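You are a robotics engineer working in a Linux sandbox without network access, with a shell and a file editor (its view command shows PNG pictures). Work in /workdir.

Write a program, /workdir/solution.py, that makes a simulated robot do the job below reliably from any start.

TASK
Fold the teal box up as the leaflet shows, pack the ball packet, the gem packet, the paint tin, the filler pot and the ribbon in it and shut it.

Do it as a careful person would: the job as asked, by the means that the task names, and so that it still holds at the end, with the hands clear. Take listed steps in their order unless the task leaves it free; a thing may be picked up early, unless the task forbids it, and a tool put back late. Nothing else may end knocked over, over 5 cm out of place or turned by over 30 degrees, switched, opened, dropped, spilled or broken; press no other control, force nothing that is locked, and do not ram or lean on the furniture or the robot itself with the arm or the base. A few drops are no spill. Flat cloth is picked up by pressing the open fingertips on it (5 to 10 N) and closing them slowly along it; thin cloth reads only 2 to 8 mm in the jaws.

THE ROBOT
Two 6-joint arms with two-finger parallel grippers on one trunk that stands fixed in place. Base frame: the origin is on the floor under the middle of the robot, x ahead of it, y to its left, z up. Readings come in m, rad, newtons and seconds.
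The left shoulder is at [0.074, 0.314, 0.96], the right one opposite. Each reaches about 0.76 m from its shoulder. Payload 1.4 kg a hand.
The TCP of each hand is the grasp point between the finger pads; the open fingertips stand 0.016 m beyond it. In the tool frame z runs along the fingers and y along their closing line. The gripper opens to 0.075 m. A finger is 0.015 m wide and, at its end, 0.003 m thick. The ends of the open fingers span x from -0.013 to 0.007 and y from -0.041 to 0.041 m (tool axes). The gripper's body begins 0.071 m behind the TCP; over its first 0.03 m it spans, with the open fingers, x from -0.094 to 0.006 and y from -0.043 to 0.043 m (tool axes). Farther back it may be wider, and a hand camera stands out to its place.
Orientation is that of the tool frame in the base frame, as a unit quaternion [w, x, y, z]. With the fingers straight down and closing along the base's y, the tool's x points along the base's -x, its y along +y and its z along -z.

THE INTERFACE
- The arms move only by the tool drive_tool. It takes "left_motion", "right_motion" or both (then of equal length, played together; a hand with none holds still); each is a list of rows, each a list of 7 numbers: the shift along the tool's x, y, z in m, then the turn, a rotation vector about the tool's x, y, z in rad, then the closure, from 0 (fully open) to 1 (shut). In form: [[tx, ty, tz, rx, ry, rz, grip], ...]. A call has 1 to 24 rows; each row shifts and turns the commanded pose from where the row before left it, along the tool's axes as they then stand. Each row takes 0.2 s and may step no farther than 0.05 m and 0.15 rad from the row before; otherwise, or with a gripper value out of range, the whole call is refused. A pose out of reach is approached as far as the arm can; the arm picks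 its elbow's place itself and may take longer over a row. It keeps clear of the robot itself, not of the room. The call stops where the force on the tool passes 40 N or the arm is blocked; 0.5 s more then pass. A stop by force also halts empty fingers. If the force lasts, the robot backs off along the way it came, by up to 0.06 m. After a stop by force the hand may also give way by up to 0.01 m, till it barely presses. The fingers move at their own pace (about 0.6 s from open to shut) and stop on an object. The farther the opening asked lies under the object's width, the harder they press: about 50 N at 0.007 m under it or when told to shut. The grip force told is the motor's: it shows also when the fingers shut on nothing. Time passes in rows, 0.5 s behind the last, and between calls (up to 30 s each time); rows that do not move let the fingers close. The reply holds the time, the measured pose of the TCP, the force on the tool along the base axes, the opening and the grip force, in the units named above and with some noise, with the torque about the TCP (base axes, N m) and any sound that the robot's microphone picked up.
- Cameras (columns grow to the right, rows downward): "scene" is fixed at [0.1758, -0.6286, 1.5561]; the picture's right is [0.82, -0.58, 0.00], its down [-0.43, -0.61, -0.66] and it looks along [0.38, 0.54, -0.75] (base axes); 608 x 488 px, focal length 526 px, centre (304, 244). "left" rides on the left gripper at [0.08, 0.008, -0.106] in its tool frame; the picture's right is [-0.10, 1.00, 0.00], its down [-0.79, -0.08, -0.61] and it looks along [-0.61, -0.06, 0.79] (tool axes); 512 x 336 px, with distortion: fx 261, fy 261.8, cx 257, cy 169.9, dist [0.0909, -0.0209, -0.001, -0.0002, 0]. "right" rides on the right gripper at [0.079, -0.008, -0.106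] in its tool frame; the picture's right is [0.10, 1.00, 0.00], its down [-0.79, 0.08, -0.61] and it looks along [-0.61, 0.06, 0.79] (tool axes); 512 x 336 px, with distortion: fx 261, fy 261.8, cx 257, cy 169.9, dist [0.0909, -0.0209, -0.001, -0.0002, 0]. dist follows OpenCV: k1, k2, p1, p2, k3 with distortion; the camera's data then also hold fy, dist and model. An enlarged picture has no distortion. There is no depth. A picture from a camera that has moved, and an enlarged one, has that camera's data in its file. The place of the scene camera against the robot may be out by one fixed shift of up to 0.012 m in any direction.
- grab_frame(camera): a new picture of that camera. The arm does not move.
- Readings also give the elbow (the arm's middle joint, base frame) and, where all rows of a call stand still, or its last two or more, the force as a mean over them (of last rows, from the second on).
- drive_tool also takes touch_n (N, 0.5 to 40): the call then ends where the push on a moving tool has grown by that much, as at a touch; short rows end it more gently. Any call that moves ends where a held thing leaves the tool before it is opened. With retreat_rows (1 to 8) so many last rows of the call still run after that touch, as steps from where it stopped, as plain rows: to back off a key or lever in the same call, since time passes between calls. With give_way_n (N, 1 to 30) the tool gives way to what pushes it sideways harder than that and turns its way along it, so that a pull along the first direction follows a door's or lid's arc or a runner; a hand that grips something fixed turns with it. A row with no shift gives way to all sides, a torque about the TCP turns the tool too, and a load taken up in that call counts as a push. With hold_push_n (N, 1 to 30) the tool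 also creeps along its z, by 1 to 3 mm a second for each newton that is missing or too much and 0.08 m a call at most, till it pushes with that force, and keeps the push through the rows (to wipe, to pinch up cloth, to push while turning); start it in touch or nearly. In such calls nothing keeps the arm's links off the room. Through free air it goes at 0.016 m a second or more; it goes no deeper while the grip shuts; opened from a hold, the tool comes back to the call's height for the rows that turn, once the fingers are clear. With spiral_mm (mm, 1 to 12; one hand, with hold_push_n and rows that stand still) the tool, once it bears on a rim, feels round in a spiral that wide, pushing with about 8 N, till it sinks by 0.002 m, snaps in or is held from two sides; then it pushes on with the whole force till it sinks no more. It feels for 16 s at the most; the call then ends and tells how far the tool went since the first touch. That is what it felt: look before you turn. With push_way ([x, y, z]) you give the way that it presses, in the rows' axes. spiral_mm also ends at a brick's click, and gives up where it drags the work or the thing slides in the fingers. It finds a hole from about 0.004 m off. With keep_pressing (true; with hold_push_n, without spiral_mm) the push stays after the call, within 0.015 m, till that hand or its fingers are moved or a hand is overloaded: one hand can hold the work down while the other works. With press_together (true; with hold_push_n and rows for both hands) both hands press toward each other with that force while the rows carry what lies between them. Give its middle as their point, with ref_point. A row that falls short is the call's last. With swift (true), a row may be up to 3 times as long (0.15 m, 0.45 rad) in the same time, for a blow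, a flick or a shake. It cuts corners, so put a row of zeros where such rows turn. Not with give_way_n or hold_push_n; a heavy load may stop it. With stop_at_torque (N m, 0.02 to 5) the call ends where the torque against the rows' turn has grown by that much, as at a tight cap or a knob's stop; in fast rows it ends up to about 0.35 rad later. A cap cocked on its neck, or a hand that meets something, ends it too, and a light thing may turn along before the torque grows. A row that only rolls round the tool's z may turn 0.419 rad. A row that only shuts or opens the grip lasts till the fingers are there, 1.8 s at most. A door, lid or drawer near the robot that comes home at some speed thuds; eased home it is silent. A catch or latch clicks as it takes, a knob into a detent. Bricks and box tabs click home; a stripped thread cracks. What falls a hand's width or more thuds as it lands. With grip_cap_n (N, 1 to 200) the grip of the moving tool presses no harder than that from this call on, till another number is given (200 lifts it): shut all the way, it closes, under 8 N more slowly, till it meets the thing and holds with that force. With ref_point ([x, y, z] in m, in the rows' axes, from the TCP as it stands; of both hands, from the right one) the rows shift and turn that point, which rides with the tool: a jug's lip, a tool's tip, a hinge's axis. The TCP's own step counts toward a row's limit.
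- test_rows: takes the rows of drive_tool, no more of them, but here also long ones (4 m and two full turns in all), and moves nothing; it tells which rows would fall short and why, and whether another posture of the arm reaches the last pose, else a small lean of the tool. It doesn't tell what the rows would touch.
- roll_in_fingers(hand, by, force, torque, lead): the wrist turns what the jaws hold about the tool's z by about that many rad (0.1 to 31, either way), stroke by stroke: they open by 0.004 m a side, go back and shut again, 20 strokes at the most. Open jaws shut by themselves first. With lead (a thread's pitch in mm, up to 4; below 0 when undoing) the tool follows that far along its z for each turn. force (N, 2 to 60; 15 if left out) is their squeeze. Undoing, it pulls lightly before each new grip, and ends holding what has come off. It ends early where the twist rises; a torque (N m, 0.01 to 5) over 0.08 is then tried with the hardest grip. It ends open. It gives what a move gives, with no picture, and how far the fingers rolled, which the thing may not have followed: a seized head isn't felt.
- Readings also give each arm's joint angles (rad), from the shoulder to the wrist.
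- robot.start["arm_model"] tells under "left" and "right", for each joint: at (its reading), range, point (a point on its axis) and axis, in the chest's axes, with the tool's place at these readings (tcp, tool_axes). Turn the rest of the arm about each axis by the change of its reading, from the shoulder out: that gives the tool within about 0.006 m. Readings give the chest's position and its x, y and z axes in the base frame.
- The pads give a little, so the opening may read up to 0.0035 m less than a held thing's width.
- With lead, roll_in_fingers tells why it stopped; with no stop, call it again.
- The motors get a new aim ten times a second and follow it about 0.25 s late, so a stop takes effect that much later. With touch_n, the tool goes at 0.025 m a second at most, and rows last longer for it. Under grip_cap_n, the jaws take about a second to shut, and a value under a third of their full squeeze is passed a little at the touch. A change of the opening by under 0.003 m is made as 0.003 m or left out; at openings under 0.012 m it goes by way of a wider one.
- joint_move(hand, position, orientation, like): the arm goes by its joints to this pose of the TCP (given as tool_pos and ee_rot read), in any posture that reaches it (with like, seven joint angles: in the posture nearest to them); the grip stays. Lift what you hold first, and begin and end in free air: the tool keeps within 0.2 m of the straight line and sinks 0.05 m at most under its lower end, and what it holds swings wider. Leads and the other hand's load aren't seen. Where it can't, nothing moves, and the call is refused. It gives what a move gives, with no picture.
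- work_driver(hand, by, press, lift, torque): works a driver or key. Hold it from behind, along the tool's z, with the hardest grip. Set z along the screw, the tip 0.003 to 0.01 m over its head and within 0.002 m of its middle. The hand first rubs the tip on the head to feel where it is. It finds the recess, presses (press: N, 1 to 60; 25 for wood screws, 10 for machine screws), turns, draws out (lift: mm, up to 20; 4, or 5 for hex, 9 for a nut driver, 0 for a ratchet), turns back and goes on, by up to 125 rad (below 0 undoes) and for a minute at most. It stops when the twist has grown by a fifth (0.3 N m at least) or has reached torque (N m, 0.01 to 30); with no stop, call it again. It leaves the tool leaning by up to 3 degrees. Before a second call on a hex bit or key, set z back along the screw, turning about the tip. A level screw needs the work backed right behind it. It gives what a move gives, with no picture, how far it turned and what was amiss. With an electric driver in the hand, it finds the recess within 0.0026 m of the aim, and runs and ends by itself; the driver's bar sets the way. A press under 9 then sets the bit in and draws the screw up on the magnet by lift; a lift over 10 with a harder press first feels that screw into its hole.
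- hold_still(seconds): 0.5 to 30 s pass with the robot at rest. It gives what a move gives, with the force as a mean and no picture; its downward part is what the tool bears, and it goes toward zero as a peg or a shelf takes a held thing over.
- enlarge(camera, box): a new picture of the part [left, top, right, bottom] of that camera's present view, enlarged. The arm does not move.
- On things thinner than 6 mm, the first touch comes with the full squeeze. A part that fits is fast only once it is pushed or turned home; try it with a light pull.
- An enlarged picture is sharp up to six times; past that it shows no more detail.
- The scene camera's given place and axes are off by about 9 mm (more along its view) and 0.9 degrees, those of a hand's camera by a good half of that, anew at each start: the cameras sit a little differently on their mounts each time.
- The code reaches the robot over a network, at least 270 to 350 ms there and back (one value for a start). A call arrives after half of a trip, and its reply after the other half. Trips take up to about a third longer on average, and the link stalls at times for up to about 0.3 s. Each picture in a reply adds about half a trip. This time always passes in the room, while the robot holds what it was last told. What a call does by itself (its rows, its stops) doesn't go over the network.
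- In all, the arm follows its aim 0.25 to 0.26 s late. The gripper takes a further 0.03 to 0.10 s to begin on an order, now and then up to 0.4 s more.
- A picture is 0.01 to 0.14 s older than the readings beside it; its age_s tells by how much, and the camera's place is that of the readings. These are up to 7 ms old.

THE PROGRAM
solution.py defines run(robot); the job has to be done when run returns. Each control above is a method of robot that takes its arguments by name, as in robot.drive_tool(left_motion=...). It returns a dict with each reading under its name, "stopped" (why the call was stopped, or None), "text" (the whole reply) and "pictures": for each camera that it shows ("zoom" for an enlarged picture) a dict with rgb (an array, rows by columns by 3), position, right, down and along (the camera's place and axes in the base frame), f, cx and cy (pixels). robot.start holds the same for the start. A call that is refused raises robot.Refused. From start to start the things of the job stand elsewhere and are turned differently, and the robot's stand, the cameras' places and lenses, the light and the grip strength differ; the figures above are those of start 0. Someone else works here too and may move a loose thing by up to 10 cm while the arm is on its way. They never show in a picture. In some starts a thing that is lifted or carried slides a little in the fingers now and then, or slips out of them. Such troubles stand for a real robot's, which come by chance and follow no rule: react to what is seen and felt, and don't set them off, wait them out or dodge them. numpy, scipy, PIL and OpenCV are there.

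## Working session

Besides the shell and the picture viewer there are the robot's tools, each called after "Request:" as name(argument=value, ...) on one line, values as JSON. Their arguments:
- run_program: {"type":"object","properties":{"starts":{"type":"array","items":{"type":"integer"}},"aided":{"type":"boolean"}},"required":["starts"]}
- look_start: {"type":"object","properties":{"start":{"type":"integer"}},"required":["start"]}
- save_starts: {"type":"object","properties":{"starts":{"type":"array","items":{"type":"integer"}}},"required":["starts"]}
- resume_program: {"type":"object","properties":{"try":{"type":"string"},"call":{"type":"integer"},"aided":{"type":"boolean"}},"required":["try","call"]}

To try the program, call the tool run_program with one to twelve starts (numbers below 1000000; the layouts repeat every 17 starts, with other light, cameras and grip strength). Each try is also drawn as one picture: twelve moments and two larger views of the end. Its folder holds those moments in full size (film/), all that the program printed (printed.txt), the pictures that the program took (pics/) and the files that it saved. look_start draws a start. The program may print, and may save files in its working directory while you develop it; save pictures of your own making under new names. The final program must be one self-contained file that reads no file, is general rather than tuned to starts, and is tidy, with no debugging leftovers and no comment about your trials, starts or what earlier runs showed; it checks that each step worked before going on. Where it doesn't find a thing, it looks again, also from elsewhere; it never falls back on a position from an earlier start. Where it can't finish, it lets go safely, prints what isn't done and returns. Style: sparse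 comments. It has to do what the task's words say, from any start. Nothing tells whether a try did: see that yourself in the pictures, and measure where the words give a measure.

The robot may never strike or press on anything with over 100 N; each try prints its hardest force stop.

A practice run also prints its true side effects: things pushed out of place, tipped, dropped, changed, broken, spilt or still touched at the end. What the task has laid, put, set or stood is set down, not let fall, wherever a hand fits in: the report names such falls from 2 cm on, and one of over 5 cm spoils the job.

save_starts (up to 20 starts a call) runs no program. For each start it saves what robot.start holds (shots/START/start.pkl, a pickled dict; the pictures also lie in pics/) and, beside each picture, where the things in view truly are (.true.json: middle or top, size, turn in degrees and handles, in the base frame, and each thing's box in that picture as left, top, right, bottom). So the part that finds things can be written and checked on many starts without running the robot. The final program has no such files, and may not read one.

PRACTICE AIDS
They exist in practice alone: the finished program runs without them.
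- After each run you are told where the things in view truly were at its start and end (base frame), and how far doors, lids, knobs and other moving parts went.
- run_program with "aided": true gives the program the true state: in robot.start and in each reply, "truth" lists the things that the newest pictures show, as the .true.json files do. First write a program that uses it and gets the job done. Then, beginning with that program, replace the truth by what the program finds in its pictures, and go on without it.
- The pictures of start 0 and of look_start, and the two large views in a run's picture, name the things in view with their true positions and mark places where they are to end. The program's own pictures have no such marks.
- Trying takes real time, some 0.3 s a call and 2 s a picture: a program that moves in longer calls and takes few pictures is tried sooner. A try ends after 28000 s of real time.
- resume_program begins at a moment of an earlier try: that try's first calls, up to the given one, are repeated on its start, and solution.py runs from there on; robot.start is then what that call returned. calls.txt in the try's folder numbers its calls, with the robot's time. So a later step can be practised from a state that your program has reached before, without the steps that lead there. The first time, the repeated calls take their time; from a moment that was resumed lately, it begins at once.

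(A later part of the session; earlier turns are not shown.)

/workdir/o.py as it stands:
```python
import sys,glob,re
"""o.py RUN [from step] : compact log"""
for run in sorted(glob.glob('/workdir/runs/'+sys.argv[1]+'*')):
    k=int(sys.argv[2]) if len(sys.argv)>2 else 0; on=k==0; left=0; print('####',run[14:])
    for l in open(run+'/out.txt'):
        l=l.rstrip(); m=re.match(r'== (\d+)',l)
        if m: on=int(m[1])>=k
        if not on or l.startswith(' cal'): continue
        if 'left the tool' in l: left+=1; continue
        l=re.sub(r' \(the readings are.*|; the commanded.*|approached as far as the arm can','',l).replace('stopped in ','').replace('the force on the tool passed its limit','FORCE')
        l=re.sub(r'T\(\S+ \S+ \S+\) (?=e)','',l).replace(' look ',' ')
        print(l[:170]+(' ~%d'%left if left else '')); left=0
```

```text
truly, at the start (base frame, m): teal box middle [0.48, -0.189, 0.741], turned 168.0 degrees; ball packet middle [0.686, 0.229, 0.758], turned -77.0 degrees; teal box inside top [0.48, -0.191, 0.743], turned 168.0 degrees; gem packet middle [0.617, 0.171, 0.757], turned -77.0 degrees; paint tin middle [0.518, 0.23, 0.758], turned -77.0 degrees; filler pot middle [0.537, 0.152, 0.758], turned -77.0 degrees; ribbon middle [0.599, 0.249, 0.757], turned -77.0 degrees; teal box right side middle [0.374, -0.167, 0.741], turned to -0.0 degrees (shut 90.0, open 0.0); teal box right front ear middle [0.397, -0.057, 0.741], turned to -0.0 degrees (shut 90.0, open 0.0); teal box right back ear middle [0.351, -0.278, 0.741], turned to 0.0 degrees (shut 90.0, open 0.0); teal box front wall middle [0.503, -0.078, 0.741], turned to -0.0 degrees (shut 90.0, open 0.0); teal box wall top middle [0.509, -0.049, 0.741], turned to -0.0 degrees (shut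 90.0, open 0.0); teal box back wall middle [0.457, -0.3, 0.741], turned to -0.0 degrees (shut 90.0, open 0.0); teal box inner wall middle [0.515, -0.02, 0.741], turned to -0.0 degrees (shut 90.0, open 0.0); teal box right lid wing middle [0.339, -0.39, 0.741], turned to 0.0 degrees (shut 90.0, open 0.0); teal box left side middle [0.586, -0.211, 0.741], turned to -0.0 degrees (shut 90.0, open 0.0)
truly, at the end (base frame, m): teal box middle [0.394, -0.027, 0.741], turned -179.0 degrees; ball packet middle [0.422, -0.008, 0.753], turned 169.0 degrees; teal box inside top [0.394, -0.028, 0.743], turned -179.0 degrees; gem packet middle [0.367, -0.031, 0.762], turned 0.0 degrees; paint tin middle [0.356, 0.01, 0.753], turned -106.0 degrees; filler pot middle [0.37, -0.085, 0.753], turned -153.0 degrees; ribbon middle [0.428, -0.062, 0.752], turned -152.0 degrees; teal box right back ear middle [0.344, -0.111, 0.768], turned to 89.8 degrees (shut 90.0, open 0.0); teal box back wall middle [0.396, -0.114, 0.768], turned to 87.8 degrees (shut 90.0, open 0.0)
truly, parts that move: teal box right side turns from 90 (shut) to 0 (open) degrees: -0 at the start, -0 to 136.8 on the way, 89.7 at the end; teal box right front ear turns from 90 (shut) to 0 (open) degrees: -0 at the start, -4.4 to 131.5 on the way, 89.6 at the end; teal box right back ear turns from 90 (shut) to 0 (open) degrees: 0 at the start, -4.4 to 148.1 on the way, 89.8 at the end; teal box front wall turns from 90 (shut) to 0 (open) degrees: -0 at the start, -2.8 to 90.5 on the way, 89.5 at the end; teal box wall top turns from 90 (shut) to 0 (open) degrees: -0 at the start, -0.1 to 97.9 on the way, 80.6 at the end; teal box back wall turns from 90 (shut) to 0 (open) degrees: -0 at the start, -0.7 to 87.8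 on the way, 87.8 at the end; teal box inner wall turns from 90 (shut) to 0 (open) degrees: -0 at the start, -0 to 109.1 on the way, 98.5 at the end; teal box right lid wing turns from 90 (shut) to 0 (open) degrees: 0 at the start, 0 to 153 on the way, 89.9 at the end

start 28: the program ran to its end; ended at 1661 s after 815 calls; force stops 3, the hardest at 40 N; side effects: none; picture: runs/074_start28/film.png
truly, at the start (base frame, m): teal box middle [0.367, -0.236, 0.741], turned 157.0 degrees; ball packet middle [0.462, 0.123, 0.758], turned -128.0 degrees; teal box inside top [0.366, -0.237, 0.743], turned 157.0 degrees; gem packet middle [0.374, 0.14, 0.757], turned -128.0 degrees; paint tin middle [0.357, 0.254, 0.758], turned -128.0 degrees; filler pot middle [0.308, 0.19, 0.758], turned -128.0 degrees; ribbon middle [0.423, 0.203, 0.757], turned -128.0 degrees; supplies board middle [0.408, 0.164, 0.758], turned -128.0 degrees; teal box right front ear middle [0.31, -0.09, 0.741], turned to -0.0 degrees (shut 90.0, open 0.0); teal box right side middle [0.267, -0.194, 0.741], turned to -0.0 degrees (shut 90.0, open 0.0); teal box front wall middle [0.411, -0.131, 0.741], turned to -0.0 degrees (shut 90.0, open 0.0); teal box wall top middle [0.422, -0.103, 0.741], turned to -0.0 degrees (shut 90.0, open 0.0); teal box inner wall middle [0.433, -0.076, 0.741], turned to -0.0 degrees (shut 90.0, open 0.0); teal box right back ear middle [0.224, -0.298, 0.741], turned to 0.0 degrees (shut 90.0, open 0.0); teal box back wall middle [0.324, -0.34, 0.741], turned to -0.0 degrees (shut 90.0, open 0.0); teal box left front ear middle [0.51, -0.173, 0.741], turned to -0.0 degrees (shut 90.0, open 0.0)
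truly, at the end (base frame, m): teal box middle [0.361, -0.111, 0.741], turned -171.0 degrees; ball packet middle [0.392, -0.079, 0.753], turned -172.0 degrees; teal box inside top [0.361, -0.112, 0.743], turned -171.0 degrees; gem packet middle [0.319, -0.123, 0.752], turned -172.0 degrees; paint tin middle [0.324, -0.069, 0.753], turned 166.0 degrees; filler pot middle [0.342, -0.171, 0.753], turned -180.0 degrees; ribbon middle [0.393, -0.136, 0.752], turned 178.0 degrees; teal box right back ear middle [0.322, -0.201, 0.768], turned to 89.5 degrees (shut 90.0, open 0.0); teal box back wall middle [0.374, -0.197, 0.768], turned to 87.7 degrees (shut 90.0, open 0.0); teal box left back ear middle [0.425, -0.185, 0.768], turned to 89.6 degrees (shut 90.0, open 0.0); teal box right lid wing middle [0.285, -0.127, 0.77], turned to 89.9 degrees (shut 90.0, open 0.0); teal box lid middle [0.362, -0.118, 0.791], turned to 94.6 degrees (shut 90.0, open 0.0); teal box right side middle [0.28, -0.123, 0.768], turned to 90.2 degrees (shut 90.0, open 0.0); supplies board middle [0.408, 0.164, 0.758], turned -128.0 degrees; leaflet middle [0.626, -0.255, 0.873], turned -97.0 degrees; teal box left lid wing middle [0.438, -0.103, 0.77], turned to 88.7 degrees (shut 90.0, open 0.0)
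truly, parts that move: teal box right front ear turns from 90 (shut) to 0 (open) degrees: -0 at the start, -4.2 to 131.1 on the way, 89.6 at the end; teal box right side turns from 90 (shut) to 0 (open) degrees: -0 at the start, -0 to 137.6 on the way, 90.2 at the end; teal box front wall turns from 90 (shut) to 0 (open) degrees: -0 at the start, -4 to 90.5 on the way, 89.5 at the end; teal box wall top turns from 90 (shut) to 0 (open) degrees: -0 at the start, -0.1 to 100 on the way, 81.5 at the end; teal box inner wall turns from 90 (shut) to 0 (open) degrees: -0 at the start, -0 to 106.3 on the way, 97.7 at the end; teal box right back ear turns from 90 (shut) to 0 (open) degrees: 0 at the start, -4.4 to 147.6 on the way, 89.5 at the end; teal box back wall turns from 90 (shut) to 0 (open) degrees: -0 at the start, -0.8 to 87.7 on the way, 87.7 at the end; teal box left front ear turns from 90 (shut) to 0 (open) degrees: -0 at the start, -25.4 to 131.2 on the way, 89.6 at the end

start 29: the program ran to its end; ended at 1589 s after 777 calls; force stops 0; side effects: none; picture: runs/074_start29/film.png
truly, at the start (base frame, m): teal box middle [0.503, -0.131, 0.741], turned 169.0 degrees; ball packet middle [0.491, 0.269, 0.758], turned 65.0 degrees; teal box inside top [0.503, -0.133, 0.743], turned 169.0 degrees; gem packet middle [0.58, 0.272, 0.757], turned 65.0 degrees; paint tin middle [0.623, 0.165, 0.758], turned 65.0 degrees; filler pot middle [0.656, 0.237, 0.758], turned 65.0 degrees; ribbon middle [0.547, 0.199, 0.757], turned 65.0 degrees; teal box right side middle [0.397, -0.111, 0.741], turned to -0.0 degrees (shut 90.0, open 0.0); teal box right front ear middle [0.417, -0.001, 0.741], turned to -0.0 degrees (shut 90.0, open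 0.0); supplies board middle [0.553, 0.24, 0.758], turned 65.0 degrees; teal box right back ear middle [0.376, -0.222, 0.741], turned to 0.0 degrees (shut 90.0, open 0.0); teal box front wall middle [0.524, -0.02, 0.741], turned to -0.0 degrees (shut 90.0, open 0.0); teal box wall top middle [0.529, 0.01, 0.741], turned to -0.0 degrees (shut 90.0, open 0.0); teal box inner wall middle [0.535, 0.039, 0.741], turned to -0.0 degrees (shut 90.0, open 0.0); teal box back wall middle [0.482, -0.243, 0.741], turned to -0.0 degrees (shut 90.0, open 0.0); teal box right lid wing middle [0.366, -0.334, 0.741], turned to 0.0 degrees (shut 90.0, open 0.0)
truly, at the end (base frame, m): teal box middle [0.423, -0.029, 0.741], turned -178.0 degrees; ball packet middle [0.458, 0.0, 0.753], turned 2.0 degrees; teal box inside top [0.423, -0.031, 0.743], turned -178.0 degrees; gem packet middle [0.381, -0.036, 0.752], turned 1.0 degrees; paint tin middle [0.391, 0.013, 0.753], turned -7.0 degrees; filler pot middle [0.402, -0.087, 0.753], turned -23.0 degrees; ribbon middle [0.453, -0.049, 0.752], turned -37.0 degrees; supplies board middle [0.553, 0.241, 0.758], turned 65.0 degrees; teal box right back ear middle [0.374, -0.115, 0.768], turned to 89.5 degrees (shut 90.0, open 0.0); teal box back wall middle [0.426, -0.117, 0.768], turned to 87.7 degrees (shut 90.0, open 0.0)
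truly, parts that move: teal box right side turns from 90 (shut) to 0 (open) degrees: -0 at the start, -0 to 135.9 on the way, 90.2 at the end; teal box right front ear turns from 90 (shut) to 0 (open) degrees: -0 at the start, -2.9 to 130.8 on the way, 89.6 at the end; teal box right back ear turns from 90 (shut) to 0 (open) degrees: 0 at the start, -2.9 to 147.9 on the way, 89.5 at the end; teal box front wall turns from 90 (shut) to 0 (open) degrees: -0 at the start, -3 to 90.5 on the way, 89.5 at the end; teal box wall top turns from 90 (shut) to 0 (open) degrees: -0 at the start, -0.1 to 97.6 on the way, 80.8 at the end; teal box inner wall turns from 90 (shut) to 0 (open) degrees: -0 at the start, -0 to 106.9 on the way, 98.3 at the end; teal box back wall turns from 90 (shut) to 0 (open) degrees: -0 at the start, -0.7 to 88.1 on the way, 87.7 at the end; teal box right lid wing turns from 90 (shut) to 0 (open) degrees: 0 at the start, 0 to 155.9 on the way, 91.6 at the end

start 31: the program ran to its end; ended at 1700 s after 806 calls; force stops 0; side effects: none; picture: runs/074_start31/film.png
truly, at the start (base frame, m): teal box middle [0.4, -0.221, 0.741], turned 176.0 degrees; ball packet middle [0.499, 0.128, 0.758], turned -136.0 degrees; teal box inside top [0.4, -0.223, 0.743], turned 176.0 degrees; gem packet middle [0.415, 0.158, 0.757], turned -136.0 degrees; paint tin middle [0.415, 0.273, 0.758], turned -136.0 degrees; filler pot middle [0.358, 0.218, 0.758], turned -136.0 degrees; ribbon middle [0.473, 0.213, 0.757], turned -136.0 degrees; teal box right front ear middle [0.299, -0.102, 0.741], turned to -0.0 degrees (shut 90.0, open 0.0); teal box front wall middle [0.407, -0.108, 0.741], turned to -0.0 degrees (shut 90.0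, open 0.0); teal box right side middle [0.292, -0.214, 0.741], turned to -0.0 degrees (shut 90.0, open 0.0); teal box wall top middle [0.409, -0.078, 0.741], turned to -0.0 degrees (shut 90.0, open 0.0); teal box inner wall middle [0.411, -0.049, 0.741], turned to -0.0 degrees (shut 90.0, open 0.0); supplies board middle [0.452, 0.177, 0.758], turned -136.0 degrees; teal box left front ear middle [0.515, -0.115, 0.741], turned to -0.0 degrees (shut 90.0, open 0.0); teal box right back ear middle [0.285, -0.327, 0.741], turned to 0.0 degrees (shut 90.0, open 0.0); teal box left side middle [0.508, -0.228, 0.741], turned to -0.0 degrees (shut 90.0, open 0.0)
truly, at the end (base frame, m): teal box middle [0.369, -0.11, 0.741], turned -178.0 degrees; ball packet middle [0.405, -0.082, 0.753], turned -178.0 degrees; teal box inside top [0.369, -0.112, 0.743], turned -178.0 degrees; gem packet middle [0.327, -0.117, 0.752], turned -179.0 degrees; paint tin middle [0.336, -0.07, 0.753], turned 137.0 degrees; filler pot middle [0.346, -0.163, 0.753], turned 151.0 degrees; ribbon middle [0.399, -0.134, 0.752], turned 166.0 degrees; teal box right back ear middle [0.32, -0.195, 0.768], turned to 89.5 degrees (shut 90.0, open 0.0); teal box back wall middle [0.372, -0.198, 0.768], turned to 87.7 degrees (shut 90.0, open 0.0); teal box left back ear middle [0.424, -0.192, 0.768], turned to 89.5 degrees (shut 90.0, open 0.0); supplies board middle [0.452, 0.177, 0.758], turned -136.0 degrees; teal box lid middle [0.369, -0.117, 0.791], turned to 94.3 degrees (shut 90.0, open 0.0); teal box right lid wing middle [0.293, -0.117, 0.771], turned to 91.3 degrees (shut 90.0, open 0.0); teal box right side middle [0.288, -0.113, 0.768], turned to 90.8 degrees (shut 90.0, open 0.0)
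truly, parts that move: teal box right front ear turns from 90 (shut) to 0 (open) degrees: -0 at the start, -1.2 to 130.6 on the way, 89.6 at the end; teal box front wall turns from 90 (shut) to 0 (open) degrees: -0 at the start, -4 to 90.5 on the way, 89.5 at the end; teal box right side turns from 90 (shut) to 0 (open) degrees: -0 at the start, -0 to 125.5 on the way, 90.8 at the end; teal box wall top turns from 90 (shut) to 0 (open) degrees: -0 at the start, -0.1 to 103.3 on the way, 82.5 at the end; teal box inner wall turns from 90 (shut) to 0 (open) degrees: -0 at the start, -2.3 to 108.2 on the way, 96.7 at the end; teal box left front ear turns from 90 (shut) to 0 (open) degrees: -0 at the start, -24.5 to 131 on the way, 89.6 at the end; teal box right back ear turns from 90 (shut) to 0 (open) degrees: 0 at the start, 0 to 148.1 on the way, 89.5 at the end; teal box left side turns from 90 (shut) to 0 (open) degrees: -0 at the start, -0 to 146.8 on the way, 88.9 at the end

start 33: the program ran to its end; ended at 1758 s after 836 calls; force stops 2, the hardest at 40 N; side effects: none; picture: runs/074_start33/film.png
truly, at the start (base frame, m): teal box middle [0.497, -0.162, 0.741], turned 164.0 degrees; ball packet middle [0.517, 0.182, 0.758], turned -109.0 degrees; teal box inside top [0.497, -0.164, 0.743], turned 164.0 degrees; gem packet middle [0.429, 0.17, 0.757], turned -109.0 degrees; paint tin middle [0.376, 0.272, 0.758], turned -109.0 degrees; filler pot middle [0.35, 0.196, 0.758], turned -109.0 degrees; ribbon middle [0.454, 0.246, 0.757], turned -109.0 degrees; teal box right side middle [0.393, -0.131, 0.741], turned to -0.0 degrees (shut 90.0, open 0.0); teal box right front ear middle [0.425, -0.024, 0.741], turned to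 -0.0 degrees (shut 90.0, open 0.0); supplies board middle [0.453, 0.204, 0.758], turned -109.0 degrees; teal box right back ear middle [0.362, -0.239, 0.741], turned to 0.0 degrees (shut 90.0, open 0.0); teal box front wall middle [0.529, -0.053, 0.741], turned to -0.0 degrees (shut 90.0, open 0.0); teal box wall top middle [0.538, -0.025, 0.741], turned to -0.0 degrees (shut 90.0, open 0.0); teal box back wall middle [0.465, -0.271, 0.741], turned to -0.0 degrees (shut 90.0, open 0.0); teal box inner wall middle [0.546, 0.004, 0.741], turned to -0.0 degrees (shut 90.0, open 0.0); teal box right lid wing middle [0.34, -0.35, 0.741], turned to 0.0 degrees (shut 90.0, open 0.0)
truly, at the end (base frame, m): teal box middle [0.401, -0.049, 0.741], turned -178.0 degrees; ball packet middle [0.437, -0.024, 0.753], turned -179.0 degrees; teal box inside top [0.401, -0.05, 0.743], turned -178.0 degrees; gem packet middle [0.361, -0.055, 0.752], turned 2.0 degrees; paint tin middle [0.368, -0.01, 0.753], turned 163.0 degrees; filler pot middle [0.379, -0.102, 0.753], turned 178.0 degrees; ribbon middle [0.427, -0.069, 0.752], turned 163.0 degrees; supplies board middle [0.453, 0.204, 0.758], turned -109.0 degrees; teal box right back ear middle [0.351, -0.134, 0.768], turned to 89.6 degrees (shut 90.0, open 0.0); teal box back wall middle [0.403, -0.136, 0.768], turned to 87.7 degrees (shut 90.0, open 0.0); teal box left back ear middle [0.456, -0.13, 0.768], turned to 89.6 degrees (shut 90.0, open 0.0)
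truly, parts that move: teal box right side turns from 90 (shut) to 0 (open) degrees: -0 at the start, -0 to 128.9 on the way, 89.6 at the end; teal box right front ear turns from 90 (shut) to 0 (open) degrees: -0 at the start, -2.6 to 130.3 on the way, 89.6 at the end; teal box right back ear turns from 90 (shut) to 0 (open) degrees: 0 at the start, -1.5 to 148.4 on the way, 89.6 at the end; teal box front wall turns from 90 (shut) to 0 (open) degrees: -0 at the start, -4.4 to 90.5 on the way, 89.6 at the end; teal box wall top turns from 90 (shut) to 0 (open) degrees: -0 at the start, -0.1 to 98 on the way, 80.4 at the end; teal box back wall turns from 90 (shut) to 0 (open) degrees: -0 at the start, -1 to 89 on the way, 87.7 at the end; teal box inner wall turns from 90 (shut) to 0 (open) degrees: -0 at the start, -0 to 110.3 on the way, 98.7 at the end; teal box right lid wing turns from 90 (shut) to 0 (open) degrees: 0 at the start, 0 to 156.4 on the way, 91.9 at the end
```

```bash
cd /workdir; cp -r src old/src_074; python3 o.py 074_start17 | cut -c1-170 | head -50; for s in 20 22 23; do python3 o.py 074_start$s 10 | cut -c1-170 | head -42; done
```

```text
#### 074_start17
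== 0 finding the box #0 t=0
 #8 r n111 0.99 BAD e(6 -5 -0.9 z-1.6)
edge 0.3425000000000002 [0.4, -0.17, 0.0] [0.405, -0.03, 0.0]
== 1 the side walls #36 t=87
 #58 r n173 0.82 e(-1 -13 -0.5 z0.1) near 13/16
 #77 r n146 0.83 e(-2 -11 -0.5 z-0.2) near 58/59 ~1
 #95 r n158 0.91 e(-2 -12 -0.6 z-0.3) near 80/81
 #129 r n138 0.94 e(-1 -7 -0.6 z0.5) far 4/4
 #146 r n103 0.91 e(-1 -8 -1.3 z0.8) far 21/21
A pinch is broken off: the card isn't in the fingers ~3
  ! #159 heard: thud, thud
 #164 r n0 0.00 BAD T(0.353 -0.259 176 tilt173) e(43 85 -176.3 z-0.0) far 76/?
 #167 r n0 0.00 BAD T(0.353 -0.259 176 tilt173) e(43 85 -176.3 z-0.0) far 64/?
 #170 r n0 0.00 BAD T(0.353 -0.259 176 tilt173) e(43 85 -176.3 z-0.0) far 97/?
 #173 r n0 0.00 BAD T(0.353 -0.259 176 tilt173) e(43 85 -176.3 z-0.0) far 108/?
 #176 r n0 0.00 BAD T(0.353 -0.259 176 tilt173) e(43 85 -176.3 z-0.0) far 99/?
 #179 r n0 0.00 BAD T(0.353 -0.259 176 tilt173) e(43 85 -176.3 z-0.0) far 69/?
 #180 s n23 0.13 BAD T(0.353 -0.259 176 tilt173) e(290 -92 -181.9 z1.7) far 18/?
 #183 r n0 0.00 BAD T(0.353 -0.259 176 tilt173) e(43 85 -176.3 z-0.0) far 69/?
 #186 r n0 0.00 BAD T(0.353 -0.259 176 tilt173) e(43 85 -176.3 z-0.0) far 99/?
 #189 r n0 0.00 BAD T(0.353 -0.259 176 tilt173) e(43 85 -176.3 z-0.0) far 108/?
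 #192 r n0 0.00 BAD T(0.353 -0.259 176 tilt173) e(43 85 -176.3 z-0.0) far 97/?
 #195 r n0 0.00 BAD T(0.353 -0.259 176 tilt173) e(43 85 -176.3 z-0.0) far 66/?
 #196 s n42 0.14 BAD T(0.353 -0.259 176 tilt173) e(291 -92 -183.7 z-0.8) far 32/?
Trouble with the side walls: the box can't be made out
 #200 r n0 0.00 BAD T(0.353 -0.259 176 tilt173) e(43 85 -176.3 z-0.0) far 79/?
 #203 r n0 0.00 BAD T(0.353 -0.259 176 tilt173) e(43 85 -176.3 z-0.0) far 84/?
 #206 r n0 0.00 BAD T(0.353 -0.259 176 tilt173) e(43 85 -176.3 z-0.0) far 97/?
 #209 r n0 0.00 BAD T(0.353 -0.259 176 tilt173) e(43 85 -176.3 z-0.0) far 108/?
 #212 r n0 0.00 BAD T(0.353 -0.259 176 tilt173) e(43 85 -176.3 z-0.0) far 99/?
 #215 r n0 0.00 BAD T(0.353 -0.259 176 tilt173) e(43 85 -176.3 z-0.0) far 69/?
 #216 s n41 0.17 BAD T(0.353 -0.259 176 tilt173) e(291 -93 -184.3 z-0.7) far 33/?
 #219 r n0 0.00 BAD T(0.353 -0.259 176 tilt173) e(43 85 -176.3 z-0.0) far 69/?
 #222 r n0 0.00 BAD T(0.353 -0.259 176 tilt173) e(43 85 -176.3 z-0.0) far 99/?
 #225 r n0 0.00 BAD T(0.353 -0.259 176 tilt173) e(43 85 -176.3 z-0.0) far 108/?
 #228 r n0 0.00 BAD T(0.353 -0.259 176 tilt173) e(43 85 -176.3 z-0.0) far 97/?
 #231 r n0 0.00 BAD T(0.353 -0.259 176 tilt173) e(43 85 -176.3 z-0.0) far 66/?
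 #232 s n40 0.14 BAD T(0.353 -0.259 176 tilt173) e(292 -92 -183.0 z-3.1) far 30/?
Trouble with the side walls: the box can't be made out
 #236 r n0 0.00 BAD T(0.353 -0.259 176 tilt173) e(43 85 -176.3 z-0.0) far 79/?
 #239 r n0 0.00 BAD T(0.353 -0.259 176 tilt173) e(43 85 -176.3 z-0.0) far 84/?
 #242 r n0 0.00 BAD T(0.353 -0.259 176 tilt173) e(43 85 -176.3 z-0.0) far 97/?
 #245 r n0 0.00 BAD T(0.353 -0.259 176 tilt173) e(43 85 -176.3 z-0.0) far 108/?
 #248 r n0 0.00 BAD T(0.353 -0.259 176 tilt173) e(43 85 -176.3 z-0.0) far 99/?
 #251 r n0 0.00 BAD T(0.353 -0.259 176 tilt173) e(43 85 -176.3 z-0.0) far 69/?
 #252 s n41 0.17 BAD T(0.353 -0.259 176 tilt173) e(290 -92 -184.3 z-0.3) far 33/?
 #255 r n0 0.00 BAD T(0.353 -0.259 176 tilt173) e(43 85 -176.3 z-0.0) far 69/?
 #258 r n0 0.00 BAD T(0.353 -0.259 176 tilt173) e(43 85 -176.3 z-0.0) far 99/?
 #261 r n0 0.00 BAD T(0.353 -0.259 176 tilt173) e(43 85 -176.3 z-0.0) far 108/?
#### 074_start20
== 10 shutting the lid #735 t=1535
  #762 steady [-41.2  76.6  52.3] T(0.367 -0.185 1) top 82 inner 98 nbe 87 far 91 fbe 87
 #774 r n151 0.90 UNSHOWN e(4 3 -0.7 z-0.6) back 26/? lid 5/-0 flap 62/62
 #777 r n228 0.72 e(5 4 -0.7 z-1.9) back 29/? lid 1/-0 flap 60/62 nw 89/85
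  #777 prop T(0.367 -0.187 2) top 82 inner 98 flap 62 nw 85
  #785 swung 0 T(0.365 -0.188 0) top 82 inner 98 lid 40 flap 70 nw 85 fw 81
  #788 tuck [62, 0, 70, 34] T(0.365 -0.188 1) top 82 inner 98 lid 40 flap 76 nw 85 fw 78
  #791 tuck [63, -4, 85, 28] T(0.365 -0.188 1) top 82 inner 98 lid 48 flap 94 nw 85 fw 78
  #794 tuck [65, -7, 102, 25] T(0.365 -0.188 1) top 82 inner 98 lid 51 flap 104 nw 85 fw 78
  #797 tuck [66, -9, 116, 25] T(0.365 -0.188 1) top 82 inner 98 lid 52 flap 117 nw 85 fw 77
  #802 tuck [69, -10, 118, 24] T(0.364 -0.188 1) top 82 inner 98 lid 42 flap 110 nw 85 fw 76 ~1
  #805 tuck [73, -10, 116, 24] T(0.364 -0.188 1) top 82 inner 98 lid 48 flap 102 nw 85 fw 76
  #808 tuck [78, -10, 112, 20] T(0.364 -0.188 1) top 82 inner 98 lid 48 flap 101 nw 85 fw 75
 #811 r n126 0.75 UNSHOWN e(4 7 -0.5 z1.5) lid 67/47 flap 95/72 nw 89/85 fw 89/75
Trouble with shutting the lid: the flap isn't in
  ! #815 row 6 (left hand): the arm was blocked (arm near the other arm)
The left hand can't withdraw: row 6 (left hand): the arm was blocked (arm near the other arm)
 #824 r n101 0.60 UNSHOWN e(7 -13 -1.0 z0.1) back 61/41 lid 3/25 flap 63/71 nw 89/85 fw 89/74
 #825 s n204 0.92 BAD e(-1 -8 -0.7 z9.2) back 51/41 lid 11/25 flap 57/71 nw 89/85 fw 89/74
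 #826 s n206 0.93 BAD e(-0 -7 -0.8 z8.4) back 51/41 lid 11/25 flap 56/71 nw 89/85 fw 89/74
Trouble with shutting the lid: the box can't be made out
 #829 r n107 0.63 UNSHOWN e(7 -13 -1.1 z-0.1) back 61/41 lid 3/25 flap 63/71 nw 89/85 fw 89/74
 #830 s n205 0.92 BAD e(-0 -7 -0.7 z8.7) back 51/41 lid 11/25 flap 56/71 nw 89/85 fw 89/74
 #831 s n209 0.87 BAD e(-3 -13 -0.5 z12.3) back 54/41 lid 3/25 flap 68/71 nw 89/85 fw 89/74
Trouble with shutting the lid: the box can't be made out
 #834 r n102 0.60 UNSHOWN e(7 -13 -1.1 z-0.0) back 61/41 lid 3/25 flap 63/71 nw 89/85 fw 89/74
 #835 s n208 0.86 BAD e(-3 -12 -0.5 z11.9) back 54/41 lid 4/25 flap 67/71 nw 89/85 fw 89/74
 #836 s n197 0.85 BAD e(-2 -12 -0.6 z11.5) back 54/41 lid 4/25 flap 67/71 nw 89/85 fw 89/74
Trouble with shutting the lid: the box can't be made out
 #839 r n159 0.88 e(5 2 -0.7 z-0.1) back 43/41 lid 24/25 flap 75/71 nw 89/85 fw 89/74
 #852 r n56 0.82 BAD e(7 2 -0.4 z0.5) nw 89/85
Trouble with shutting the lid: the box can't be made out
GAVE UP
== end #858 t=1837 T(0.369 -0.177 0) back 41 lid 25 flap 71 near 89 nbe 88 nw 85 far 89 fbe 88 fw 74
#### 074_start22
== 10 shutting the lid #735 t=1515
  #744 steady [-43.3  78.1  51.7] T(0.379 -0.048 1) top 80 inner 99 nbe 86 fbe 87
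 #757 r n119 0.88 UNSHOWN e(2 -9 0.8 z1.8) back 20/? lid 4/-0 flap 65/61
 #760 r n264 0.84 e(9 -7 0.4 z0.7) back 23/? lid -0/-0 flap 61/61 nw 90/94
  #760 prop T(0.379 -0.049 1) top 80 inner 99 flap 61 nw 94
  #768 swung 8 T(0.379 -0.050 1) top 80 inner 99 lid 60 flap 61 nw 94
  #771 tuck [62, 0, 70, 34] T(0.379 -0.050 1) top 80 inner 99 lid 61 flap 65 nw 94 fw 88
  #774 tuck [63, -4, 85, 28] T(0.379 -0.050 1) top 80 inner 99 lid 63 flap 78 nw 94 fw 88
  #777 tuck [65, -7, 102, 25] T(0.379 -0.050 1) top 80 inner 99 lid 70 flap 90 nw 94 fw 88
  #780 tuck [66, -9, 116, 25] T(0.379 -0.050 1) top 80 inner 99 lid 72 flap 95 nw 93 fw 88
  #783 tuck [69, -10, 118, 24] T(0.379 -0.050 1) top 80 inner 99 lid 74 flap 94 nw 93 fw 88
  #786 tuck [73, -10, 116, 24] T(0.379 -0.050 1) top 80 inner 99 lid 78 flap 93 nw 93 fw 88
  #789 tuck [78, -10, 112, 20] T(0.379 -0.050 1) top 81 inner 98 lid 78 flap 92 nw 93 fw 88
 #792 r n63 0.83 e(3 -4 0.1 z-0.4) lid 75/78 flap 95/89 nw 89/93
Trouble with shutting the lid: the flap isn't in
  ! #794 row 7 (left hand): the arm was blocked (hand on the other arm)
The left hand can't withdraw: row 7 (left hand): the arm was blocked (hand on the other arm)
 #803 r n80 1.00 UNSHOWN e(8 -3 -0.4 z0.0) back 85/86 lid 83/? flap 50/?
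 #807 r n230 0.84 e(10 -7 -0.2 z-0.7) back 87/? lid 80/79 flap 78/92 nw 89/93
  #816 steady [-42.8  77.7  51.2] T(0.378 -0.056 3) top 81 inner 98 flap 69 nbe 88 nw 93 fbe 88
  #819 press (89, 81, 10, 52) 0.0001 T(0.378 -0.056 3) top 81 inner 98 back 45 nbe 88 nw 93 fbe 88
  #821 press (89, 86, 15, 52) -0.0003 T(0.378 -0.056 3) top 81 inner 98 back 45 nbe 88 nw 93 fbe 88
  #823 press (90, 90, 15, 52) -0.0013 T(0.378 -0.056 3) top 81 inner 98 back 45 nbe 88 nw 93 fbe 88
  #825 press (90, 92, 15, 52) -0.0006 T(0.378 -0.056 3) top 81 inner 98 back 45 nbe 88 nw 93 fbe 88
 #831 r n57 0.81 BAD e(7 -7 -0.3 z0.0) lid 89/? flap 89/69 nw 89/93
 #834 r n183 0.78 e(10 -5 -0.2 z-1.4) lid 85/44 flap 89/69 nw 89/93
Trouble with shutting the lid: the lid doesn't stay shut
  #848 steady [-42.   76.7  51.6] T(0.378 -0.068 3) top 81 inner 98 nbe 87 fbe 88
  #852 press (89, 81, 10, 52) 0.0143 T(0.378 -0.068 3) top 82 inner 98 lid 76 flap 52 nw 93 fw 88
  #854 press (89, 86, 15, 52) 0.0228 T(0.378 -0.068 3) front 89 top 82 inner 97 lid 77 flap 49 nw 93 fw 88
  #856 press (90, 90, 15, 52) 0.0312 T(0.378 -0.068 3) front 89 top 82 inner 97 lid 77 flap 47 nw 93 fw 88
  ! #857 row 1 (right hand): FORCE at 40 N
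Trouble with shutting the lid: row 1 (right hand): FORCE at 40 N
  #875 steady [-41.6  77.9  51. ] T(0.387 -0.069 4) top 85 inner 94 nbe 88 nw 92
  #879 press (89, 81, 10, 52) 0.0082 T(0.413 -0.017 42) top 91 inner 88 lid 71 flap -58 nw 90 fw 88
  #881 press (89, 86, 15, 52) 0.0098 T(0.413 -0.017 42) top 91 inner 88 lid 71 flap -58 nw 90 fw 88
  #883 press (90, 90, 15, 52) 0.0193 T(0.413 -0.017 42) top 91 inner 88 lid 71 flap -58 nw 90 fw 88
  #885 press (90, 92, 15, 52) 0.0227 T(0.413 -0.017 42) top 91 inner 88 lid 71 flap -58 nw 90 fw 88
 #891 r n41 0.22 BAD e(36 39 -34.6 z-0.3) top 80/91 inner 99/88 lid 87/70 flap 89/-0
 #894 r n138 0.67 e(10 -5 -0.2 z-1.0) top 80/91 inner 99/88 lid 90/56 flap 89/-0
== end #899 t=1884 T(0.424 -0.003 30) nw 90
#### 074_start23
== 10 shutting the lid #679 t=1422
  #689 steady [-42.3  77.9  51.2] T(0.419 -0.034 1) top 82 inner 97 near 91 nbe 88 fbe 86
 #702 r n88 0.64 UNSHOWN e(-34 -4 -0.4 z0.2) back 29/? lid 2/-0 flap 66/61
 #705 r n206 0.70 e(-28 -0 0.1 z-1.0) back 30/? lid -0/-0 flap 60/62 nw 92/81
  #705 prop T(0.420 -0.034 2) top 82 inner 97 flap 62 near 91 nw 81
  #712 swung 20 T(0.420 -0.034 2) top 82 inner 97 lid 40 flap 62 near 91 nw 80 fw 88
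  #717 tuck [62, 0, 70, 34] T(0.421 -0.034 3) top 82 inner 97 lid 40 flap 73 nw 80 fw 88 ~1
  #720 tuck [63, -4, 85, 28] T(0.421 -0.034 3) top 82 inner 97 lid 49 flap 92 nw 78 fw 88
  #723 tuck [65, -7, 102, 25] T(0.421 -0.034 3) top 82 inner 97 lid 52 flap 104 nw 78 fw 88
  #728 tuck [66, -9, 116, 25] T(0.421 -0.035 3) top 82 inner 97 lid 34 flap 127 nw 76 fw 88 ~1
  #733 tuck [69, -10, 118, 24] T(0.421 -0.035 3) top 83 inner 97 lid 40 flap 137 nw 76 fw 88 ~1
  #736 tuck [73, -10, 116, 24] T(0.421 -0.035 3) top 83 inner 97 lid 40 flap 128 nw 76 fw 88
  #739 tuck [78, -10, 112, 20] T(0.421 -0.035 3) top 83 inner 97 lid 40 flap 124 nw 76 fw 88
 #742 r n87 0.82 e(-31 8 -0.8 z-0.1) lid 91/40 flap 95/81 nw 89/76
  #744 press (89, 81, 10, 52) 0.0367 T(0.420 -0.033 4) top 83 inner 97 lid 31 flap 79 nw 76 fw 88
  ! #745 row 1 (right hand): FORCE at 41 N
Trouble with shutting the lid: row 1 (right hand): FORCE at 41 N
 #754 r n61 0.56 BAD e(34 -19 -0.5 z-0.1) back 68/32 lid 78/19 flap 50/60 nw 89/76
 #758 r n111 0.71 UNSHOWN e(-24 4 -0.7 z-0.5) back 64/64 lid 49/50 flap 101/172 nw 89/76
 #761 r n105 0.70 UNSHOWN T(0.297 0.097 44 tilt1) e(-26 -3 -0.7 z1.8) back 20/16 lid 71/79 flap 50/172 nw 89/76
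 #764 r n33 0.17 BAD T(0.461 0.162 -42 tilt2) e(-15 -69 8.0 z0.2) back 93/16 lid -0/77 flap 53/172 nw 89/76
 #768 r n84 0.47 BAD T(0.280 -0.010 90 tilt1) e(-23 -7 -91.0 z-0.0) back 20/14 lid 65/81 flap 50/172 nw 89/76
 #771 r n81 0.46 BAD e(-18 -5 -90.0 z-0.0) back 20/18 lid 66/78 flap 50/172 nw 89/76
 #772 s n170 0.86 BAD e(-28 -1 -180.7 z1.0) back 90/18 lid 90/78 flap 74/172 nw 89/76
 #775 r n120 0.76 UNSHOWN e(-29 -1 -180.9 z0.3) back 89/21 lid 90/78 flap 72/172 nw 89/76
 #778 r n77 0.40 BAD T(0.277 -0.024 47 tilt1) e(-33 2 -90.5 z0.5) back 20/18 lid 0/83 flap 50/172 nw 89/76
 #781 r n68 0.37 BAD e(-28 -5 -90.5 z0.0) back 20/14 lid 0/84 flap 50/172 nw 89/76
 #784 r n86 0.49 BAD e(-58 -38 -0.1 z0.6) back 90/16 lid 90/80 flap 50/172 nw 89/76
 #785 s n72 0.69 BAD e(-62 -44 -1.2 z-3.4) back 95/15 lid -0/80 flap 68/172 nw 89/76
Trouble with shutting the lid: the box can't be made out
 #788 r n0 0.00 BAD e(-67 -38 -5.2 z-0.0) top 80/83 back 20/? lid 0/39 flap 50/104 fw 89/75
 #792 r n207 0.83 UNSHOWN e(-25 -0 -0.7 z0.8) top 80/83 back 21/24 lid 36/39 flap 50/104 nw 89/76 fw 89/75
 #795 r n153 0.92 UNSHOWN e(-24 -2 -1.1 z0.6) back 23/24 lid 0/39 flap 50/104 nw 89/76 fw 89/75
 #799 r n169 0.74 UNSHOWN e(-22 3 -0.8 z0.7) top 80/83 back 94/24 lid 27/39 flap 100/? nw 89/76
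 #803 r n212 0.90 UNSHOWN e(-23 -1 -1.1 z0.8) back 24/24 lid 39/39 flap 50/104 nw 89/76 fw 89/75
 #804 s n87 0.44 BAD e(-94 -153 -60.1 z-4.5) top 80/83 back 66/24 lid 77/39 flap 82/104 nw 89/76 fw 89/75
 #807 r n222 0.93 UNSHOWN e(-23 -1 -1.1 z0.7) back 24/24 lid 39/39 flap 50/104 nw 89/76 fw 89/75
 #810 r n158 0.92 UNSHOWN e(-26 -1 -0.9 z0.3) back 24/24 lid 0/39 flap 50/104 nw 89/76 fw 89/75
 #813 r n207 0.84 UNSHOWN e(-26 -0 -0.7 z0.6) back 22/24 lid 36/39 flap 50/104 nw 89/76 fw 89/75
 #816 r n150 0.70 UNSHOWN e(-21 4 -0.7 z-0.1) top 80/83 back 93/24 lid 56/39 flap 84/? nw 89/76
 #817 s n77 0.41 BAD e(-68 -187 -0.6 z-1.2) top 80/83 back 86/24 lid 67/39 flap 100/? nw 89/76
```

```bash
cd /workdir && wc -l src/*.py && cat src/i_shut.py && cat src/j_run.py
```

```text
  149 src/a_kin.py
  117 src/b_box.py
  203 src/c_see.py
  268 src/d_arm.py
  181 src/e_watch.py
  217 src/f_fold.py
  299 src/g_build.py
  342 src/h_pack.py
  130 src/i_shut.py
   48 src/j_run.py
 1954 total


class Closer(Packer):
    """Shuts the lid with the right hand while the left one steadies the box."""

    def steady(self):
        """The left hand holds the box down with the front wall's top edge in the gap between its fingers."""
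        def pose(y, z):
            return self.astride([-0.045, y, z], 58, 0.013, 1)

        for _ in range(3):
            self.hover(self.left, lambda: pose(0.125, 0.095), 0.013)
            self.move(self.left, pose(0.098, 0.051), settle=2)
            self.move(self.left, pose(0.084, 0.051), speed=0.03, settle=1)
            self.move(self.left, pose(0.084, 0.038), speed=0.03)
            self.move(self.left, pose(0.085, 0.042), force=-9 * Z - Y)
            say('steady', (apply(inv(self.box.pose) @ self.left.pose, TIP) * 1e3))
            if self.left.pose[2, 3] > self.left.want[2, 3] - 0.012:
                return
            self.unsteady()
        raise Trouble("the box can't be steadied")

    def unsteady(self):
        self.move(self.left, self.left.want)
        self.move(self.left, raised(backed(self.left.want, 0.04), 0.015))

    def prop(self):
        """Lifts the lid by its flap so that it stays off the table, and bends a flap back that is folded too far."""
        def pose(back, flap):
            grip = tool([np.sin(lean * RAD), np.cos(lean * RAD), 0], -X, np.array([0.025, -0.325, 0]))
            return self.box.folded({"back": back, "lid": 0, "flap": flap}).frames["flap"] @ grip

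        def now():
            return np.array([self.box.fold["back"] + 0.75 * self.box.fold["lid"], self.box.fold["flap"]])

        for _ in range(3):
            if now()[0] > 15 and now()[1] < 74:
                return
            goal = 84, np.interp(now()[1], (50, 66, 72, 93), (66, 66, 52, 35))
            for lean in (15, 22, 30, 38):
                if min(self.right.ease(T) for T in (backed(pose(*now()), 0.06), pose(*now()), pose(*goal))) > 0.07:
                    break
            self.hover(self.right, lambda: backed(pose(*now()), 0.06), 0.04)
            self.move(self.right, pose(*now()), settle=1)
            start, self.unsure = now(), {"back": (0, 45), "lid": (-6, 20), "flap": (40, 95)}
            self.grip(self.right, 0.015)
            self.seize()
            self.move(self.right, [pose(*angles) for angles in np.linspace(start, goal, 10)], force=-2 * Y, speed=0.1)
            self.wait(5)
            self.move(self.right, [pose(*angles) for angles in np.linspace(goal, (30, 62), 8)], speed=0.1)
            self.let_go(0.04, 0.06)
            self.see(self.right)
        raise Trouble("the lid doesn't stay off the table")

    def on_lid(self, back, lid, tilt, depth=22):
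        """The open right hand whose rear finger pushes the lid: by its edge while that is low, then on its outer face."""
        panel = Box(np.eye(4), {"back": back, "lid": lid}).frames["lid"]
        if back + lid < 90 - tilt:
            point = apply(panel, [0, -0.3034, -CARD / 2]) - rot(X * tilt * RAD) @ Z * depth / 1000
        else:
            point = apply(panel, [0, depth / 1000 - 0.3024, -CARD / 2])
        return self.astride(point, -tilt, OPENING, -1, self.lean)

    def tucking(self, lid, tilt, flap, lever):
        """Pose and opening of the right hand with one finger on the lid and the other on the flap."""
        frames = Box(np.eye(4), {"back": 89, "lid": lid, "flap": flap}).frames
        point = apply(frames["flap"], [0.01, -0.3024 - lever / 1000, -CARD / 2])
        normal, across = frames["lid"][:3, 2], rot(X * tilt * RAD) @ -Y
        width = (apply(frames["lid"], [0, -0.25, -CARD / 2]) - point) @ normal / (across @ normal)
        return self.astride(point, -tilt, width, 1, self.lean), width

    def pushing(self, back, lid):
        slopes = 109, 124, 134, 144, 151
        return self.on_lid(back, lid, np.interp(back + lid, slopes, (35, 30, 22, 12, 5)), np.interp(back + lid, slopes, (22, 25, 30, 32, 35)))

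    def swing_lid(self):
        def behind():
            return self.pushing(self.box.fold["back"], self.box.fold["lid"]) @ frame(None, -0.015 * Y)

        self.hover(self.right, lambda: backed(behind(), 0.06), OPENING)
        self.move(self.right, behind(), speed=0.08, settle=1)
        back, lid = self.box.fold["back"], np.clip(self.box.fold["lid"], 0, 61)
        way = [(angle, lid) for angle in np.arange(89, back, -10)[::-1]] + [(89, angle) for angle in np.arange(62, lid, -9)[::-1]]
        self.unsure = {"back": (20, 95), "lid": (-6, 95)}
        self.move(self.right, [self.pushing(*angles) for angles in way], speed=0.08, settle=1)

    def tuck(self):
        """Curls the flap under, so that it enters behind the front wall as the lid comes down."""
        for *step, pull in ((62, 0, 70, 34, 0), (63, -4, 85, 28, 0), (65, -7, 102, 25, 1), (66, -9, 116, 25, 1.5),
                            (69, -10, 118, 24, 1.5), (73, -10, 116, 24, 1.5), (78, -10, 112, 20, 1)):
            pose, width = self.tucking(*step)
            self.move(self.right, [pose] * 2, width, -pull * Y, speed=0.04, settle=2)
            say('tuck', step)
        self.move(self.right, self.on_lid(89, 79, -5, 52), OPENING, speed=0.04, settle=1)
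        self.box, self.unsure = self.box.folded({"back": 89, "flap": 95, "near wing": 89, "far wing": 89}), {"lid": (60, 92)}
        self.look(self.right)
        self.unsure = {"back": (20, 95), "lid": (0, 95), "flap": (50, 100)}
        if self.box.fold["lid"] < 76.5:
            raise Trouble("the flap isn't in")

    def shut(self):
        hand = self.right
        if self.unsure:
            self.see(hand)
        if self.box.fold["back"] < 60:
            self.bring(self.tray_spot(0.082))
            self.park(hand)
        self.steady()
        if self.box.fold["back"] + self.box.fold["lid"] < 100:
            self.prop()
        for self.lean in (0, 8, 14, 20):
            if min(hand.ease(T) for T in (self.pushing(25, 0), self.pushing(89, 10), self.tucking(77, -10, 112, 20)[0])) > 0.07:
                break
        if self.box.fold["back"] + self.box.fold["lid"] < 167:
            self.swing_lid()
            say('swung', self.lean)
            self.tuck()
        else:
            self.go(hand, raised(self.on_lid(89, 81, 10, 52), 0.02), OPENING)
        for step in ((89, 81, 10, 52), (89, 86, 15, 52), (90, 90, 15, 52), (90, 92, 15, 52)):
            self.move(hand, self.on_lid(*step), speed=0.04, settle=1)
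            say('press', step, self.right.pose[2, 3] - self.right.want[2, 3])
        self.wait(15)
        self.move(hand, raised(hand.want, 0.09), speed=0.04)
        self.unsteady()
        self.wait(5)
        self.box, self.unsure = self.box.folded({"back": 90, "flap": 89}), {"lid": (40, 94)}
        self.see(hand)
        if self.box.fold["lid"] < 87:
            raise Trouble("the lid doesn't stay shut")


class Job(Closer):
    def steps(self):
        return [("finding the box", self.survey),
                ("the side walls", self.sides),
                ("gauging the left arm", self.gauge_left),
                ("the ears", self.ears),
                ("the front wall", self.front),
                ("the wall's top", self.top),
                ("the inner wall", self.tray),
                ("the back wall", self.back),
                ("the wings and the flap", self.wings),
                ("packing", self.pack),
                ("shutting the lid", self.shut)]

    def withdraw(self):
        """Lets go and lifts both hands clear."""
        waiting = list(self.hands)
        for hand in self.hands * 3:
            if hand in waiting:
                try:
                    if apply(hand.want, TIP)[2] < self.clear_height():
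                        self.travel(hand, hand.want, min(OPENING, hand.opening + 0.02))
                    self.park(hand)
                    waiting.remove(hand)
                except Trouble as trouble:
                    print(f"The {hand.name} hand can't withdraw: {trouble}")
        self.drop_hold()

    def attempt(self, name, step):
        for _ in range(5):
            try:
                step()
                return True
            except (Trouble, self.robot.Refused) as trouble:
                print(f"Trouble with {name}: {trouble}")
                self.withdraw()
        return False


def run(robot):
    job = Job(robot)
    steps = job.steps()
    while steps and job.attempt(*steps[0]):
        steps.pop(0)
    job.withdraw()
    print("Not done: " + ", ".join(name for name, _ in steps) if steps else "The box is folded, packed and shut.")
```

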